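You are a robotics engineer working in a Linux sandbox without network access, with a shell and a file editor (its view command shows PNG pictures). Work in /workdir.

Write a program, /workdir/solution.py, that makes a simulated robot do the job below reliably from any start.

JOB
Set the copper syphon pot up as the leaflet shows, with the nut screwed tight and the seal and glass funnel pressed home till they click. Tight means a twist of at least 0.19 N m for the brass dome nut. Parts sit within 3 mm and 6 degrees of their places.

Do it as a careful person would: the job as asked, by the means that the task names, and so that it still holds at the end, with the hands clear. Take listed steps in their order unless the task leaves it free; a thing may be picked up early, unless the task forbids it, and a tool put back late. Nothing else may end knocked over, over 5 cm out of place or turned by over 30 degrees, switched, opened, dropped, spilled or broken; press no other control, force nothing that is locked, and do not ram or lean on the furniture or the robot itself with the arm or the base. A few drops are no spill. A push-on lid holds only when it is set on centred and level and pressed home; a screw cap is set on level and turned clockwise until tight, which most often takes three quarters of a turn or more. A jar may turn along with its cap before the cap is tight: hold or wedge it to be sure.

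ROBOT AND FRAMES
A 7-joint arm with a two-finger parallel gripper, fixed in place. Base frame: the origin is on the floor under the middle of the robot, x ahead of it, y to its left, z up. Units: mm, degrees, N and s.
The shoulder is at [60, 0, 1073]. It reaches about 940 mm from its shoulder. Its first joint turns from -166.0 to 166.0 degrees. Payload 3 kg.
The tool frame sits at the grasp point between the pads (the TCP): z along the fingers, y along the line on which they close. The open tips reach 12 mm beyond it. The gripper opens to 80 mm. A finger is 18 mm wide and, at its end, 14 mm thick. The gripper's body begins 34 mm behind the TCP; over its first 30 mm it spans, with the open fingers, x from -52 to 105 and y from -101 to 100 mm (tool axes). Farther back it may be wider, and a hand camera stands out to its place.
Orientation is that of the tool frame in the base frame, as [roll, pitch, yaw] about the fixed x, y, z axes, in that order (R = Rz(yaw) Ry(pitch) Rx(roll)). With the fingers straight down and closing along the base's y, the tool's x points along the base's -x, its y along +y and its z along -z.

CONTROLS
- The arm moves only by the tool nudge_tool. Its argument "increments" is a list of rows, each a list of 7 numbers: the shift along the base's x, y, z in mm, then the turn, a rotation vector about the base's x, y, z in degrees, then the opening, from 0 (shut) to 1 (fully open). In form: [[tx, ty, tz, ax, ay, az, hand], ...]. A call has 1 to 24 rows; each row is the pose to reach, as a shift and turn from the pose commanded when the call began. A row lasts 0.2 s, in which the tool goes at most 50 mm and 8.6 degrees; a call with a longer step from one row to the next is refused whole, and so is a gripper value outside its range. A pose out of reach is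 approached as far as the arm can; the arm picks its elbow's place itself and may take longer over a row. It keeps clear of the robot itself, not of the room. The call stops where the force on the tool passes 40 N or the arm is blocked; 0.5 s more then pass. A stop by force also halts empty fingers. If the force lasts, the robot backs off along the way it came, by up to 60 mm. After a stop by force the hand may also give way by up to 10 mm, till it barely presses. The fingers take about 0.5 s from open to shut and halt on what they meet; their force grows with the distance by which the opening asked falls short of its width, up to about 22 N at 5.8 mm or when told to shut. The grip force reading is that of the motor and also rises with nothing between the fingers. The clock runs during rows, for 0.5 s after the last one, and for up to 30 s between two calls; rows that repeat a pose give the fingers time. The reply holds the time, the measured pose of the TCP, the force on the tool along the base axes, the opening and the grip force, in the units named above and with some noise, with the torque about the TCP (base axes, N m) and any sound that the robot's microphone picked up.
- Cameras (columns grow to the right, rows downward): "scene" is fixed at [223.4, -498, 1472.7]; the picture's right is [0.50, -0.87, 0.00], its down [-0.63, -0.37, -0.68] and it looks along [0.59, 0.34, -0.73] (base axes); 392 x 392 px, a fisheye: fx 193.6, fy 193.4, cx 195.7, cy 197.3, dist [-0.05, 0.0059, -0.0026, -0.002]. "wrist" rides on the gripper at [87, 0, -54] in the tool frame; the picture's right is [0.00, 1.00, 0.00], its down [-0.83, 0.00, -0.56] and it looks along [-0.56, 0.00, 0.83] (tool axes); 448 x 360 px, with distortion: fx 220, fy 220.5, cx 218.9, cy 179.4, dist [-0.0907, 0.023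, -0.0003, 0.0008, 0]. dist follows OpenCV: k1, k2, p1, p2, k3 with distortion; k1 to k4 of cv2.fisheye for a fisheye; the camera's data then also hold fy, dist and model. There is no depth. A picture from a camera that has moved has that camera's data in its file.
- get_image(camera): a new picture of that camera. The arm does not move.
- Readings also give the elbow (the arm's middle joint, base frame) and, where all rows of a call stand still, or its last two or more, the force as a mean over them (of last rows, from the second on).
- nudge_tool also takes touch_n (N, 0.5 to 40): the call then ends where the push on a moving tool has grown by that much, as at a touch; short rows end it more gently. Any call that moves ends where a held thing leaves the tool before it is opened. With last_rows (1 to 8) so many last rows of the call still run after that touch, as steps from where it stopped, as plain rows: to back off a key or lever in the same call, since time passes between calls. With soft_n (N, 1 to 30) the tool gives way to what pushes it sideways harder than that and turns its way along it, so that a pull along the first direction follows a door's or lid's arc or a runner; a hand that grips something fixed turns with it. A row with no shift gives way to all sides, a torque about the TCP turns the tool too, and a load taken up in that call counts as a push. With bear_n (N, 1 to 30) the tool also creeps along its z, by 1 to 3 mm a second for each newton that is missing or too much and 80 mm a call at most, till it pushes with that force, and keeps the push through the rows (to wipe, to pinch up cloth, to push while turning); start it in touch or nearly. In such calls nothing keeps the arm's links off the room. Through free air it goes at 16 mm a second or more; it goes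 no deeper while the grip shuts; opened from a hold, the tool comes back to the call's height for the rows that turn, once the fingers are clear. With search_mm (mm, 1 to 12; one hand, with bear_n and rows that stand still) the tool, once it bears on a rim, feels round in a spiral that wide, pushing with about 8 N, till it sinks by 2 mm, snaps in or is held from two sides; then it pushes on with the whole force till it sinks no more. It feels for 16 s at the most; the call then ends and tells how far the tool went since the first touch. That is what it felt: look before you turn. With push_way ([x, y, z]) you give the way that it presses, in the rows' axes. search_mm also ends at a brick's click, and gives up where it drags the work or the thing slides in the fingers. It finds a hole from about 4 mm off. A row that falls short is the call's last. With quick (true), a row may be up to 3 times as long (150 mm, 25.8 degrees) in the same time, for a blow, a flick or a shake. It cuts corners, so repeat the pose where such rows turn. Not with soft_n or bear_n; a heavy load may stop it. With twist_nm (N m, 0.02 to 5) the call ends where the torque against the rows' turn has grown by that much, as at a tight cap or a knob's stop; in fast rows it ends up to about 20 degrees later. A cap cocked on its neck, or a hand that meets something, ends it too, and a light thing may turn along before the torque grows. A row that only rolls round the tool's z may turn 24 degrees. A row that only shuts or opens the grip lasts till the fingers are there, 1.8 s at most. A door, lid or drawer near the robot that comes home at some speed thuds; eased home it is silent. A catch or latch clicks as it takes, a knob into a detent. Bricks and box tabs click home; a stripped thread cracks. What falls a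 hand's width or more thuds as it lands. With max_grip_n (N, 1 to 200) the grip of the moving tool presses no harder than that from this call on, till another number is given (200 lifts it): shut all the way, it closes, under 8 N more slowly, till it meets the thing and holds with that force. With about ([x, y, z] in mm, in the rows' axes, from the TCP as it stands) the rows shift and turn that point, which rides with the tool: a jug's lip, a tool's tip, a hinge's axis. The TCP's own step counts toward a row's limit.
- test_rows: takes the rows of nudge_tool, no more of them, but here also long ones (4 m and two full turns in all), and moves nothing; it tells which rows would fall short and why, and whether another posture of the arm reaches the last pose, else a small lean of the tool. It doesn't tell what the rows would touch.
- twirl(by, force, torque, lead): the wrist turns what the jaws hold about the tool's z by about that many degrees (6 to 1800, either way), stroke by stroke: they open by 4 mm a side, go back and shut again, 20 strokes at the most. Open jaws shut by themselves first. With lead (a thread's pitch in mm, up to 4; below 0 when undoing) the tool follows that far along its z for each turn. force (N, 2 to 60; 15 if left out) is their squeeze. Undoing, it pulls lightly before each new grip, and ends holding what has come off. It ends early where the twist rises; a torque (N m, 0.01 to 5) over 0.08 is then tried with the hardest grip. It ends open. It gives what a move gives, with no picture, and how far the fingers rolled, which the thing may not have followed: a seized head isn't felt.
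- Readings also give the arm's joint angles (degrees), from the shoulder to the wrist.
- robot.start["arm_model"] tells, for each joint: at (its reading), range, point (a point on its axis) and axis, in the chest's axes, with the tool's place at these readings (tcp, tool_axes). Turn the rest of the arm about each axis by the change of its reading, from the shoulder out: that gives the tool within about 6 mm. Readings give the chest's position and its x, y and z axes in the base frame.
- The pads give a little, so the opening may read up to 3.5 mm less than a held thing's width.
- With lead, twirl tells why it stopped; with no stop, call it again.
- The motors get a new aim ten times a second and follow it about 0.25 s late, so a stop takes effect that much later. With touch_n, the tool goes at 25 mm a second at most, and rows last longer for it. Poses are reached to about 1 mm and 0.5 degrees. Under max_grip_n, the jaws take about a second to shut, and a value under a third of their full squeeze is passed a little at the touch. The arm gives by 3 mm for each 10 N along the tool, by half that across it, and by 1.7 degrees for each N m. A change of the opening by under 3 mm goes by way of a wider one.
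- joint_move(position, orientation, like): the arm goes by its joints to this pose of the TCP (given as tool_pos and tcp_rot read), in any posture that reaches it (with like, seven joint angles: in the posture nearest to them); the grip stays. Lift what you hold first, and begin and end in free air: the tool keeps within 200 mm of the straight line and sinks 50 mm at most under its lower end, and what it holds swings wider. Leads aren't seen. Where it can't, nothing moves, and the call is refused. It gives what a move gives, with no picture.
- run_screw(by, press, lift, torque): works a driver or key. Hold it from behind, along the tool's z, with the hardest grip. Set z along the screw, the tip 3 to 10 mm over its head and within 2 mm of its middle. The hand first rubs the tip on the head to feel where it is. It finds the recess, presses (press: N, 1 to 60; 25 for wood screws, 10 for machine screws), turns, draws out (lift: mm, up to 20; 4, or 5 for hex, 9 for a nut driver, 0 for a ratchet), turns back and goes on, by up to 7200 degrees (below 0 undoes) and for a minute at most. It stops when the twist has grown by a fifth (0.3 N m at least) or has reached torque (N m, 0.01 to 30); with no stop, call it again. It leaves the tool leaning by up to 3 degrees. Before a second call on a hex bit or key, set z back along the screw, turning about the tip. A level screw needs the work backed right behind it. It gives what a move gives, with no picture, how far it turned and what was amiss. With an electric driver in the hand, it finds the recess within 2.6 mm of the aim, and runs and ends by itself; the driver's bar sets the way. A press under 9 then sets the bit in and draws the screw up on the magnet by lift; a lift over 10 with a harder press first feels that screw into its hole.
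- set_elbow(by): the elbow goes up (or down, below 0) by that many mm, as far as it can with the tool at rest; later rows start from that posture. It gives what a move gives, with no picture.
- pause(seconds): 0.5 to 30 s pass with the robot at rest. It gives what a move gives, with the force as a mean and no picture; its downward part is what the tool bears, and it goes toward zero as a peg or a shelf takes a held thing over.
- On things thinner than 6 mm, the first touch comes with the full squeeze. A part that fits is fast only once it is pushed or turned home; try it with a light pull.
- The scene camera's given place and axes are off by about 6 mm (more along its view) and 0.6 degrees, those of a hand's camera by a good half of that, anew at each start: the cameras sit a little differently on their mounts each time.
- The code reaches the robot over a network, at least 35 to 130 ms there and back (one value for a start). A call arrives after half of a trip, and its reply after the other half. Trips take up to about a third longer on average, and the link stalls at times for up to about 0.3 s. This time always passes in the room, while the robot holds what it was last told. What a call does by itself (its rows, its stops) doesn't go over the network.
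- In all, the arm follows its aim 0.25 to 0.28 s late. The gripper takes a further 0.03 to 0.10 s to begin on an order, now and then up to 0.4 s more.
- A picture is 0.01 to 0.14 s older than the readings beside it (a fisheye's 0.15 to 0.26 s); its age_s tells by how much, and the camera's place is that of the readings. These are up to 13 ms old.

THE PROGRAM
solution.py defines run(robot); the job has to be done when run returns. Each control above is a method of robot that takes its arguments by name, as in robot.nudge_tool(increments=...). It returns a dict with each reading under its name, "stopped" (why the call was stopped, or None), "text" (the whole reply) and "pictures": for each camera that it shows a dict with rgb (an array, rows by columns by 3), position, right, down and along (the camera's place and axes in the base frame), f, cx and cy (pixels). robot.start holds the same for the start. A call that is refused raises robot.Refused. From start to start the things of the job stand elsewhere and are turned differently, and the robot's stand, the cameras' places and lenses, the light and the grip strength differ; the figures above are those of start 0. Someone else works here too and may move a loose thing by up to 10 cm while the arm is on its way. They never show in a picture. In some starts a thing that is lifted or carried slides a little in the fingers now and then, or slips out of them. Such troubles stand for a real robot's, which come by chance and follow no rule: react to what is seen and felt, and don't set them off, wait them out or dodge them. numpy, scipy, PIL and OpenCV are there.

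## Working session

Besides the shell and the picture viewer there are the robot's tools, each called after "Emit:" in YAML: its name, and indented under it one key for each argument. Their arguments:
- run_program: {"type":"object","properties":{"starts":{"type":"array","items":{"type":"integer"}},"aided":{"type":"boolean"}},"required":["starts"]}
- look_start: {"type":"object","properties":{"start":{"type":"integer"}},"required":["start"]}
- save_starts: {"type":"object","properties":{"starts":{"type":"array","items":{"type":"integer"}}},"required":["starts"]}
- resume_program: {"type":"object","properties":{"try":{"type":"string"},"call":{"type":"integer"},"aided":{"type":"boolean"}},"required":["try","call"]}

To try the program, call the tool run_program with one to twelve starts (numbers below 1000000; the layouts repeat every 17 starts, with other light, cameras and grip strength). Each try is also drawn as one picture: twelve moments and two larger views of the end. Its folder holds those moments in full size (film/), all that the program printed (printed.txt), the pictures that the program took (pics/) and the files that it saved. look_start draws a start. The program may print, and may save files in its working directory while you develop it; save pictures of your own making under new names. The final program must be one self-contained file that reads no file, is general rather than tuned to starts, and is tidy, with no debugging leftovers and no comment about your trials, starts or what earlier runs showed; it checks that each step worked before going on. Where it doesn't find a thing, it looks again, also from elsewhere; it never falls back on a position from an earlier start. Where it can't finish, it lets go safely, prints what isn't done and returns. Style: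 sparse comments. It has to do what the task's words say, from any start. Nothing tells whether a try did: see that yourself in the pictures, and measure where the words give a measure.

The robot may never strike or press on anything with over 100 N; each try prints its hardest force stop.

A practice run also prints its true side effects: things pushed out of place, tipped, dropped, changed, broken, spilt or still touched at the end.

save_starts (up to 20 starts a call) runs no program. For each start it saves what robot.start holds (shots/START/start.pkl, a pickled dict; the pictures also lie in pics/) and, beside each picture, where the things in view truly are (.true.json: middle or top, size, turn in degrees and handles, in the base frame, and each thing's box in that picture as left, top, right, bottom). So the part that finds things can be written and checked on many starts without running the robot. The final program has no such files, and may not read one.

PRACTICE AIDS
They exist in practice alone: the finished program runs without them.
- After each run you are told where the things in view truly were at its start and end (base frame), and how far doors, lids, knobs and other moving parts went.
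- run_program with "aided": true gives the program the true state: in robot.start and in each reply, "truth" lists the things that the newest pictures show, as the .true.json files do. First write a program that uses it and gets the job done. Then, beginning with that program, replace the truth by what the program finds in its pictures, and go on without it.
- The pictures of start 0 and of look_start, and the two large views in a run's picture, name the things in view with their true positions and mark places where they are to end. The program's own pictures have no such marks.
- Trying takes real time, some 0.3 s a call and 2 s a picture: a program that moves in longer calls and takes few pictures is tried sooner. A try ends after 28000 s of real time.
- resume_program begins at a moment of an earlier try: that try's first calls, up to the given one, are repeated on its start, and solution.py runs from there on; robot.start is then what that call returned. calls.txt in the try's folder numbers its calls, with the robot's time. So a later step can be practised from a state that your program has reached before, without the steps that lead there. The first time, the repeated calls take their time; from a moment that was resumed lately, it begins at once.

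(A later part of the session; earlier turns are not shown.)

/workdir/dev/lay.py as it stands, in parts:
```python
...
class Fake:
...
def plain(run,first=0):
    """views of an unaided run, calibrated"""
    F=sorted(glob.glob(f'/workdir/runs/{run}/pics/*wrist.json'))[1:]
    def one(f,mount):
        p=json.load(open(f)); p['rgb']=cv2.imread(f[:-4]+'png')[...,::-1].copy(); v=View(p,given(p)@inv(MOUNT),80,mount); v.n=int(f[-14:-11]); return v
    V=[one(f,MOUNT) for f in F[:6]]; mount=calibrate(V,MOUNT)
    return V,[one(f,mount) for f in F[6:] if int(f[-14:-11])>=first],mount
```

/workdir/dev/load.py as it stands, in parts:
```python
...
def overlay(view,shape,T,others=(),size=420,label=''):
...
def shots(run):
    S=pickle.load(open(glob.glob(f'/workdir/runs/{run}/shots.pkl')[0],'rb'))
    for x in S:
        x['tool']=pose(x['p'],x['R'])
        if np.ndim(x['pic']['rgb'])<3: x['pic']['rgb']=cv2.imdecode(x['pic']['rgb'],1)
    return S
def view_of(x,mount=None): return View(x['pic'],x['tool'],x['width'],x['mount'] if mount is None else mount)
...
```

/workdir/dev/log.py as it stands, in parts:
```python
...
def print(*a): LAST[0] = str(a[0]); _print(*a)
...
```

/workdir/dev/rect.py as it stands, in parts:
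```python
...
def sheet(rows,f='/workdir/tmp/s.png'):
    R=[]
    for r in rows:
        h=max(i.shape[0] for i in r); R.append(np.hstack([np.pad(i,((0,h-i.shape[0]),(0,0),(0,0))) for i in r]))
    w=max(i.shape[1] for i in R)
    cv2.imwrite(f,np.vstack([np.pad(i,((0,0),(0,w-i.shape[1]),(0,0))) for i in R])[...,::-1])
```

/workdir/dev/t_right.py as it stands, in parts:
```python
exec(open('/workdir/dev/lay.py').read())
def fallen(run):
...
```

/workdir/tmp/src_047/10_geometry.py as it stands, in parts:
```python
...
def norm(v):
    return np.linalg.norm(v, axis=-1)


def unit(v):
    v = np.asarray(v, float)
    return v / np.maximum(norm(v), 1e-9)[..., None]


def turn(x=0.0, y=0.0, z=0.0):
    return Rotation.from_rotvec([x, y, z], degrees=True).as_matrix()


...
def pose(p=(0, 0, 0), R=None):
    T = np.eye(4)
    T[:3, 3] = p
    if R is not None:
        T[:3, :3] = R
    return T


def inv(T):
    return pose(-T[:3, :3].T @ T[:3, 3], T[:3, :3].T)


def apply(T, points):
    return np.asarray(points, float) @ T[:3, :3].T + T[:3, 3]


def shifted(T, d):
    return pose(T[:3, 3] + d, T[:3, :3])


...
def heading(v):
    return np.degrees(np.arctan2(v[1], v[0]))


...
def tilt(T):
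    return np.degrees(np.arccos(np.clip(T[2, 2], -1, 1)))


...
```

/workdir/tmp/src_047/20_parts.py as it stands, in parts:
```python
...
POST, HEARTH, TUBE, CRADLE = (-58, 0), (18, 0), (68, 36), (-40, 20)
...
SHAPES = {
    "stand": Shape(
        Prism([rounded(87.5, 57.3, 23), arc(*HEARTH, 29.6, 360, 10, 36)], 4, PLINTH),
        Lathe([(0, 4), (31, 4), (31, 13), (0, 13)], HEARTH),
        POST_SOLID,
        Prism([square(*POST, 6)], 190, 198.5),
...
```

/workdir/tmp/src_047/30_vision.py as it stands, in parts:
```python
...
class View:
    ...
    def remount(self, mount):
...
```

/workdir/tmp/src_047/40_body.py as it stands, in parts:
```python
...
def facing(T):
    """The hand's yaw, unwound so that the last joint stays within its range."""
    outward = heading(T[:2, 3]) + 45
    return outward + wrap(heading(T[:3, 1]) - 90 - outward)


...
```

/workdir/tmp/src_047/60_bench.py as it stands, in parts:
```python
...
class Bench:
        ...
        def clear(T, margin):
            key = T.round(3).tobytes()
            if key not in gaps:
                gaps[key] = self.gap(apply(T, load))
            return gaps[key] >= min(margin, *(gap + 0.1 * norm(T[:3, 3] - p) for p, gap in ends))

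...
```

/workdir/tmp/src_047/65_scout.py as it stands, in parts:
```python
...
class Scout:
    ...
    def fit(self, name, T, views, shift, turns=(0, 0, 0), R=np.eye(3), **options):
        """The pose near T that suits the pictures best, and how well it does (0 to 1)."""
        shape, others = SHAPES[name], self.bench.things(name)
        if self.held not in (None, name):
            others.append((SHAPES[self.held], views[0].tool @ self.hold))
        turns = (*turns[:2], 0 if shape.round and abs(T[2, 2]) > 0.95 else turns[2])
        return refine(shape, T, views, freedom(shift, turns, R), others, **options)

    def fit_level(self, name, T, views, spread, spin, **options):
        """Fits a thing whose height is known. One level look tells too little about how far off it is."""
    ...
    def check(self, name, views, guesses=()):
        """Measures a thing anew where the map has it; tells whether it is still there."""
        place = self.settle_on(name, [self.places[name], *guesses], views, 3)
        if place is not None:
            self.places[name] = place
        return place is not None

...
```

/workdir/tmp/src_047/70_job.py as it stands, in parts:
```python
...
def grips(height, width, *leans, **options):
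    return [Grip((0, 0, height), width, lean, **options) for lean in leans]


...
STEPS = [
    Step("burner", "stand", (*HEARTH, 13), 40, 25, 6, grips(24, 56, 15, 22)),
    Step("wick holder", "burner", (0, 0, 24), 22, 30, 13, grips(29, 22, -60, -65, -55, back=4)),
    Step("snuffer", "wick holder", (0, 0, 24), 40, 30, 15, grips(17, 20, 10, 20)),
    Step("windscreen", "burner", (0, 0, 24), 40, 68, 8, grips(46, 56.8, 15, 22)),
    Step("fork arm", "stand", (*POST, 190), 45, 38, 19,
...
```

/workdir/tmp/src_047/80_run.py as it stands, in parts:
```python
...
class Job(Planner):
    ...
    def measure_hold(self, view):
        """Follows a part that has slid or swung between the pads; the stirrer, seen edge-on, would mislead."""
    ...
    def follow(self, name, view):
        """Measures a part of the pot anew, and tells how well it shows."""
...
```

View /workdir/tmp/s.png

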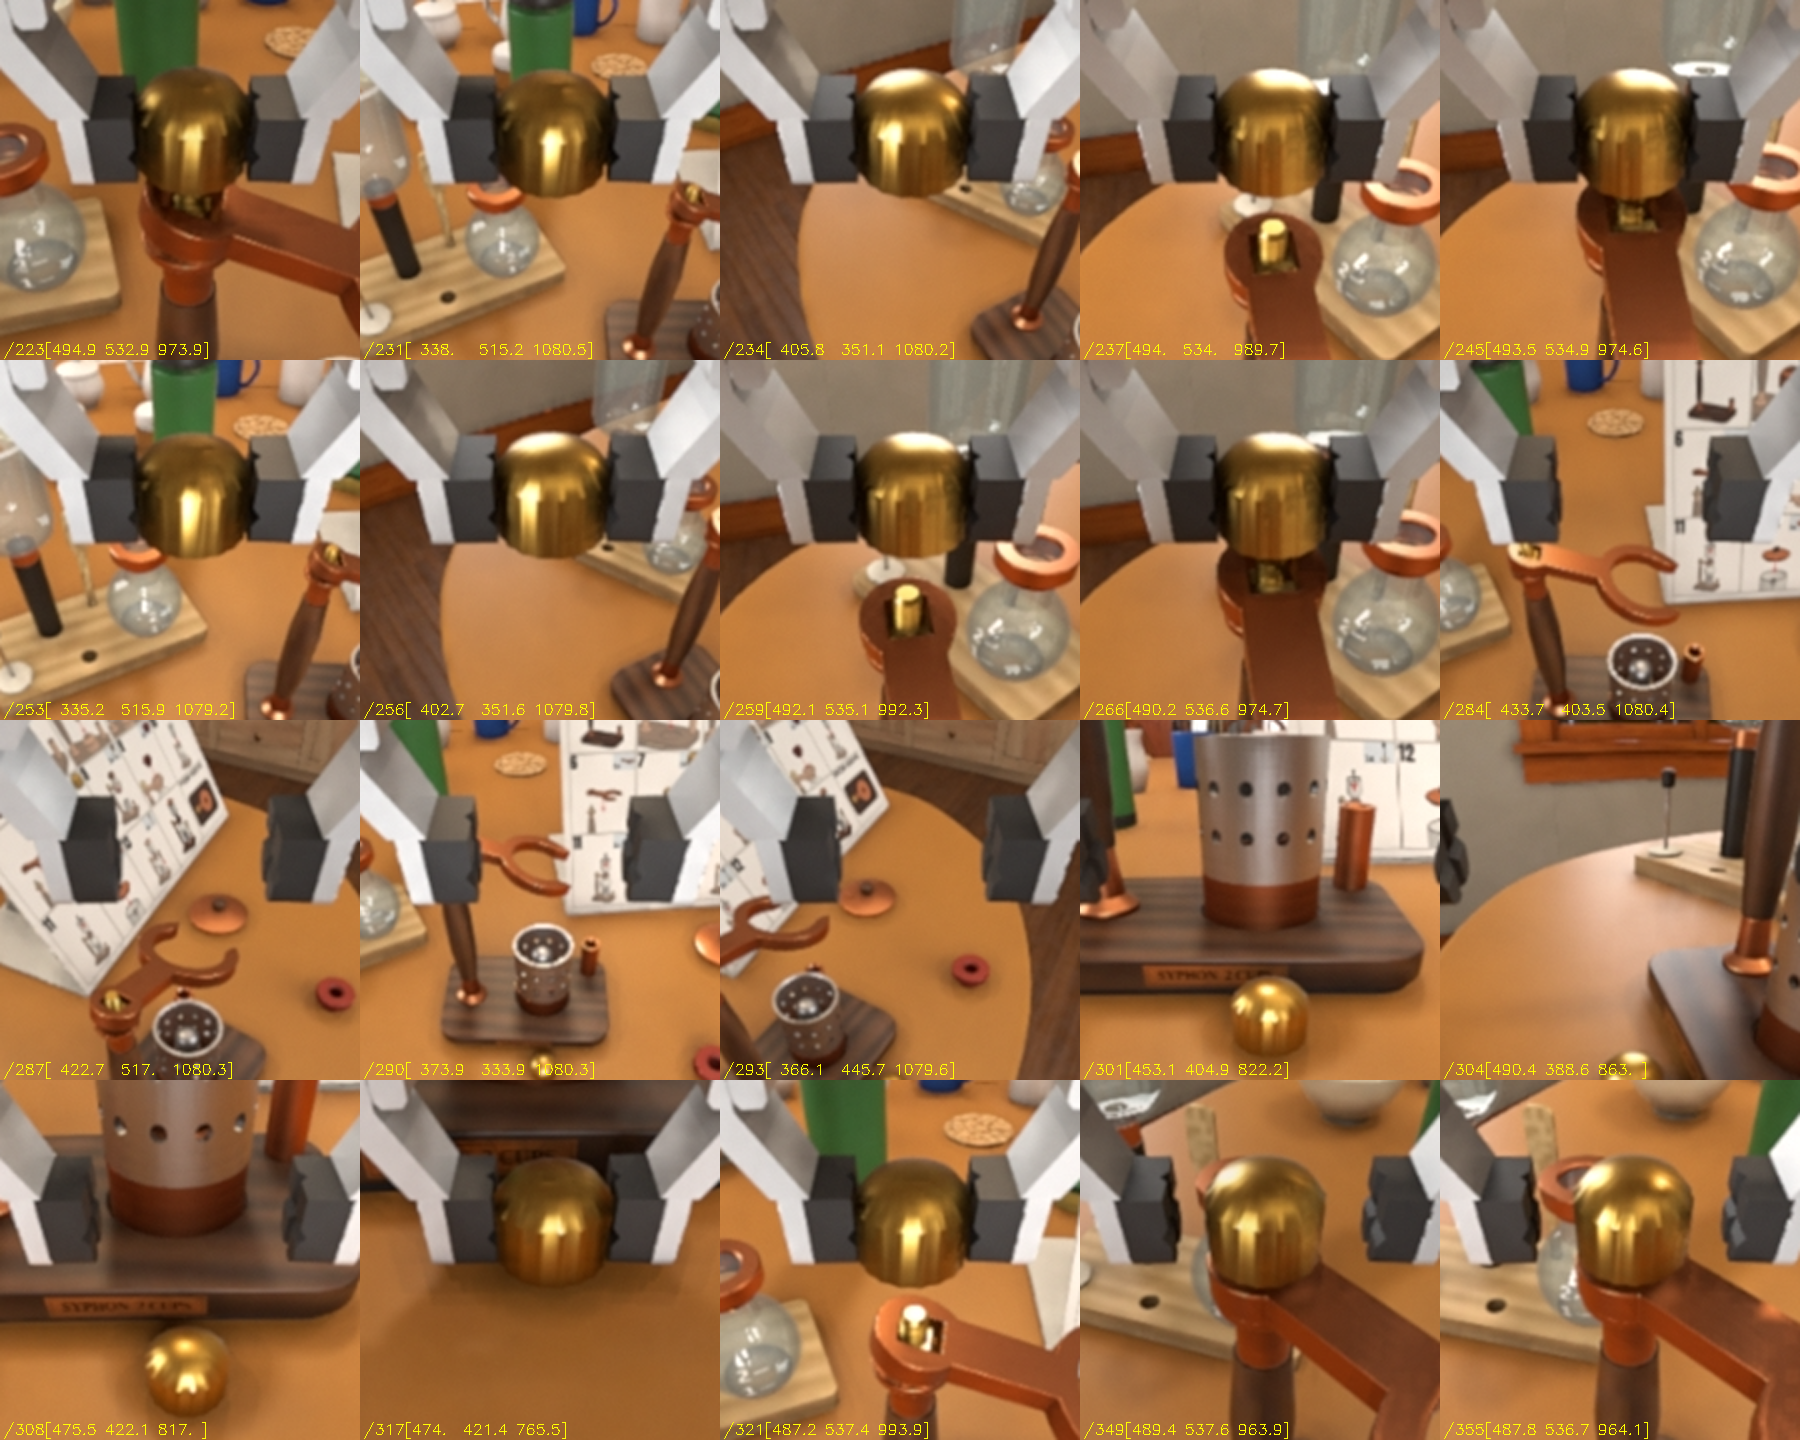

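```bash
cd /workdir; cat > /tmp/a.py <<'EOF'
exec(open('/workdir/dev/lay.py').read())
V0,V,mount=plain('048_start1012',195); V={v.n:v for v in V if v.n<360}
print([(n,v.tool[:3,3].round(1).tolist(),round(facing(v.tool))) for n,v in V.items() if n<240 or 305<n<325])
pickle.dump((V0,V,mount),open('/tmp/v.pkl','wb')) if 0 else None
j=Job(Fake(1012%17)); j.arm.mount=mount
j.places['stand']=j.fit('stand',pose((535,493,750),turn(z=-45)),V0,(8,8,0),(0,0,6),reaches=(6,4,3,2,1.5,1.5))[0]; print(j.places['stand'][:3,3],heading(j.places['stand'][:3,0]))
ns=sorted(V); i=ns.index(223); a,b,c=ns[i-3:i]
for n in ns:
    if b<=n<=266 or n in(317,321): V[n].width=25; V[n].remount(mount)
ims=[]
def go(a,b,rest):
    j.held=None; j.places['nut']=pose((473,423,750)); j.check('nut',[V[a]]); P=j.places.pop('nut'); print('table nut',P[:3,3],'tool',V[b].tool[:3,3])
    j.grip=STEPS[5].grips[0]; j.hold=inv(V[b].tool)@P; j.hold[1,3]=0; j.held='nut'; print('hold0',j.hold[:3,3])
    T,q=j.fit_level('nut',V[b].tool@j.hold,[V[b]],0.7,1); j.hold=inv(V[b].tool)@T; print('hold1',j.hold[:3,3],q); ims.append(overlay(V[b],SHAPES['nut'],T,label=str(b)))
    for n in rest:
        v=V[n]; j.measure_hold(v); q=j.follow('stand',v); T=v.tool@j.hold
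        print(n,'hold',j.hold[:3,3],round(tilt(T),1),'post',apply(j.places['stand'],(*POST,199)),round(q,2),'nut',T[:3,3],'post in tool',apply(inv(v.tool)@j.places['stand'],(*POST,199))); ims.append(overlay(v,SHAPES['nut'],T,label=str(n)))
go(a,b,[c,223,237,245,259,266]); j.places['stand']=j.fit('stand',j.places['stand'],[V[284],V[287]],(8,8,0),(0,0,6),reaches=(6,4,3,2,1.5,1.5))[0]; go(308,317,[321])
sheet(ims,5)
EOF
python3 /tmp/a.py; grep -hA8 "== nut place" runs/045_start10[1-6]/log.txt | grep -E "depth|hold" | cut -c1-170
```

```text
[(198, [510.0, 520.0, 1009.7], 45), (201, [470.9, 420.3, 818.5], 40), (213, [472.7, 419.1, 764.9], 40), (217, [495.0, 534.4, 991.9], 55), (223, [494.9, 532.9, 973.9], 55), (231, [338.0, 515.2, 1080.5], 43), (234, [405.8, 351.1, 1080.2], 103), (237, [494.0, 534.0, 989.7], 123), (308, [475.5, 422.1, 817.0], 40), (317, [474.0, 421.4, 765.5], 39), (321, [487.2, 537.4, 993.9], 49)]
[535.09 492.83 750.  ] -45.052108439138046
table nut [474.17 422.92 750.  ] tool [472.65 419.06 764.93]
hold0 [-3.6   0.   14.95]
hold1 [-4.1  -0.15 14.95] 0.44468346237372275
217 hold [-4.1  -0.15 14.95] 0.3 post [495.02 534.   949.  ] 0.5 nut [497.45 537.77 976.92] post in tool [ 0.49 -0.46 42.86]
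223 hold [-4.1  -0.15 14.95] 0.2 post [495.12 534.29 949.  ] 0.54 nut [497.39 536.2  959.01] post in tool [-1.21  0.55 24.95]
237 hold [-4.05 -0.16 15.5 ] 5.1 post [493.06 535.88 949.  ] 0.39 nut [490.95 538.54 974.68] post in tool [ 1.68 -0.76 40.75]
245 hold [-4.75 -0.23 15.73] 8.8 post [492.87 535.86 949.  ] 0.4 nut [490.2  540.23 959.46] post in tool [ 1.35  0.03 25.64]
259 hold [-4.26 -0.24 16.  ] 7.2 post [492.87 535.86 949.  ] 0.33 nut [489.06 540.08 976.82] post in tool [ 4.09 -1.48 43.12]
266 hold [-4.26 -0.24 16.  ] 8.3 post [489.6  537.14 949.  ] 0.34 nut [487.03 541.79 959.3 ] post in tool [ 2.23  0.04 25.6 ]
table nut [473.79 421.74 750.  ] tool [474.01 421.43 765.52]
hold0 [-0.06  0.   15.52]
hold1 [-0.33 -0.09 15.52] 0.6491131649404974
321 hold [-0.33 -0.09 15.52] 0.1 post [488.63 537.68 949.  ] 0.49 nut [487.41 537.55 978.39] post in tool [-1.29 -0.98 44.91]
[207] hold err [-0.3, 0.5, -0.3] tilt 0.4/0 [-0.8, 0.0, 14.7] q 0.60 0.62 0.21 0.19 0.64 0.21 0.16
[210] depth 7.50 off [-0.2, 0.2]
[210] depth after 7.50
[201] hold err [0.6, 0.3, -0.4] tilt 0.5/0 [-0.3, 0.1, 15.2] q 0.69 0.71 0.71 0.10 0.71 0.71 0.10
[204] depth 7.60 off [0.5, 0.4]
[204] depth after 7.60
[204] hold err [0.6, 0.2, 0.2] tilt 0.1/0 [0.5, -0.1, 15.9] q 0.73 0.73 0.73 0.09 0.74 0.74 0.09
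[209] depth 7.50 off [0.1, -0.1]
[209] depth after 7.50
[210] hold err [0.7, -0.1, 0.7] tilt 0.1/0 [0.5, -0.1, 14.9] q 0.73 0.73 0.73 0.14 0.74 0.74 0.15
[212] depth 7.70 off [0.0, 0.6]
[212] depth after 7.70
[173] hold err [-0.0, -0.3, -0.0] tilt 0.0/0 [0.1, -0.1, 14.6] q 0.75 0.75 0.19 0.16 0.76 0.21 0.15
[176] depth 8.00 off [-0.4, -0.4]
[178] hold err [0.1, -0.3, 1.0] tilt 0.0/0 [0.1, -0.1, 14.6] q 0.68 0.68 0.18 0.17 0.68 0.15 0.13
[178] depth after 8.00
```

View /workdir/tmp/s.png

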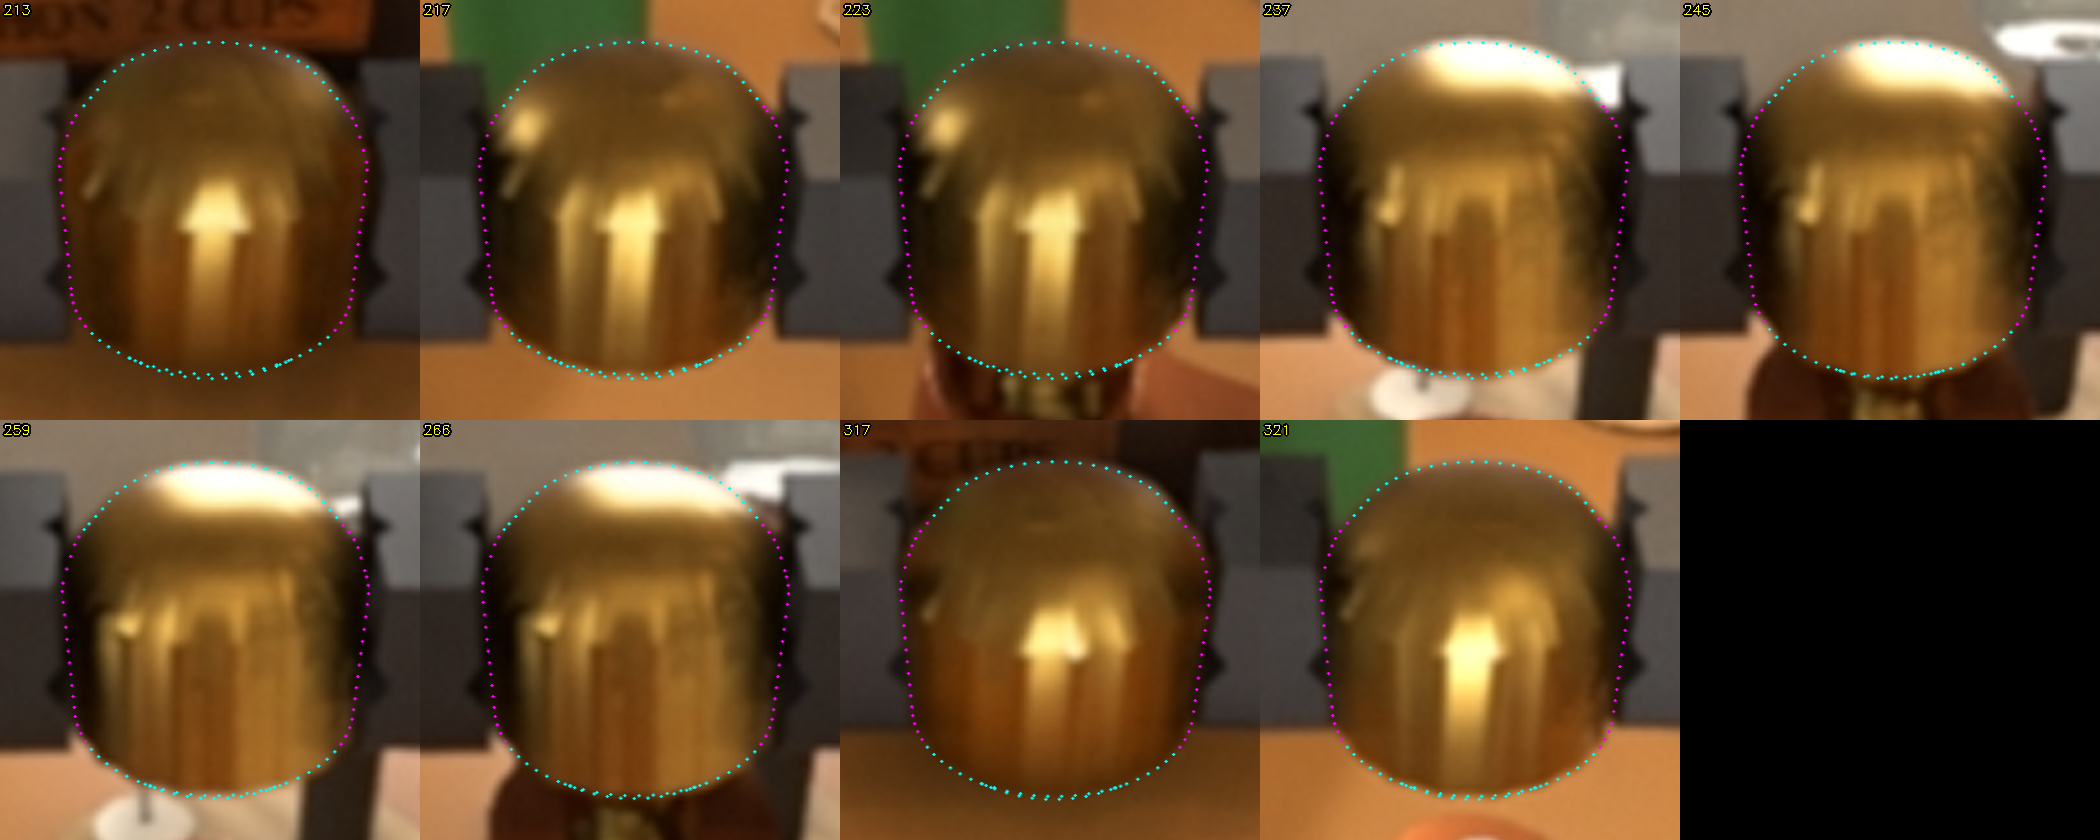

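```bash
cd /workdir; ls -d runs/04[3-7]*/shots.pkl | wc -l; cat > dev/t_multi.py <<'EOF'
exec(open('/workdir/dev/lay.py').read())
def multi(j,name,T,v,spread,spin,**o):
    ax=turn(z=heading(apply(T,SHAPES[name].middle)-v.eye))[:,0]
    return [j.fit_level(name,shifted(T,d*ax),[v],spread,spin,**o) for d in (0,-3,3)]
V0,V,mount=plain('048_start1012',195); V={v.n:v for v in V if v.n<360}
j=Job(Fake(1012%17)); j.arm.mount=mount; j.places['stand']=pose((535.1,492.8,750),turn(z=-45.05))
V[201].width=43.6; V[201].remount(mount); V[213].width=25; V[213].remount(mount); ims=[]
for T,q in multi(j,'nut',pose((470.9,420.3,750)),V[201],3,6,reaches=(4,2,2.5,2,1.5)): print(T[:3,3],q); ims.append(overlay(V[201],SHAPES['nut'],T))
for T,q in multi(j,'nut',pose((472.7,419.1,750)),V[213],.7,1): print(T[:3,3],q); ims.append(overlay(V[213],SHAPES['nut'],T))
sheet(ims,3)
rows=[]
for f in sorted(glob.glob('/workdir/runs/04[457]*/shots.pkl')):
    run=f.split('/')[-2]; S=shots(run)
    for i,x in enumerate(S):
        if not x['name'].endswith(' pick'): continue
        n=x['name'][:-5]; t=x['truth'].get(n)
        if not t or t['name'] not in x['fresh'] or t['tilt']>5: continue
        j.places.clear(); j.places.update(x['places']); j.held,j.hold=x['held'],x['hold']; v=view_of(x)
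        T=v.tool@x['hold'] if x['held'] else x['places'][n]
        if unit(apply(T,SHAPES[n].middle)-v.eye)[2]>-0.45: continue
        F=multi(j,n,T,v,.7,1) if x['held'] else multi(j,n,T,v,3,6,reaches=(4,2,2.5,2,1.5))
        e=[norm((apply(T,SHAPES[n].middle)-t['centre'])[:2]) for T,q in F]; q=[q for T,q in F]; k=int(np.argmax([q_-0.01*norm((U-T)[:3,3]) for U,q_ in F]))
        rows.append((n,bool(x['held']),e[0],e[k]))
        if abs(e[k]-e[0])>0.8: print(run,i,n,bool(x['held']),np.array(e),np.array(q))
for n in sorted({r[0] for r in rows}):
    for h in (False,True):
        E=np.array([r[2:] for r in rows if r[:2]==(n,h)])
        if len(E): print(n,h,len(E),E.mean(0),E.max(0))
EOF
timeout 570 python3 dev/t_multi.py
```

```text
30
[471.85 420.09 750.  ] 0.39464311197474433
[471.74 420.02 750.  ] 0.3895044666154221
[474.17 422.91 750.  ] 0.5693616334535951
[472.99 419.   750.  ] 0.2543725754372692
[470.09 417.16 750.  ] 0.2300780891090664
[475.79 421.51 750.  ] 0.43936395575613296
044_start9 28 funnel True [0.57 2.62 2.9 ] [0.29 0.23 0.36]
045_start102 29 nut False [3.81 4.06 0.41] [0.32 0.31 0.83]
045_start102 33 nut False [3.69 3.76 5.62] [0.23 0.23 0.25]
045_start111 46 funnel True [0.62 2.78 3.05] [0.35 0.26 0.37]
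burner False 25 [9.   9.01] [69.52 69.52]
filter False 16 [0.49 0.5 ] [0.9  0.88]
filter True 16 [0.53 0.53] [0.98 0.98]
fork arm False 24 [0.63 0.64] [1.13 1.12]
fork arm True 24 [0.77 0.84] [1.36 1.55]
funnel False 21 [0.48 0.48] [0.8 0.8]
funnel True 21 [0.5  0.73] [0.91 3.05]
globe False 25 [0.48 0.48] [0.81 0.82]
globe True 25 [0.48 0.46] [1.35 1.35]
lid False 12 [0.5  0.51] [0.83 0.83]
lid True 6 [0.46 0.46] [0.88 0.88]
nut False 40 [12.46 12.42] [84.54 84.54]
nut True 25 [0.79 0.79] [1.42 1.42]
seal False 30 [17.42 17.42] [90.39 90.39]
seal True 20 [0.44 0.45] [1. 1.]
snuffer False 12 [0.63 0.61] [1.24 1.27]
wick holder False 27 [0.53 0.52] [1.04 1.01]
wick holder True 27 [0.65 0.65] [1.13 1.13]
windscreen False 12 [0.4 0.4] [0.63 0.63]
windscreen True 7 [0.49 0.49] [0.9 0.9]
```

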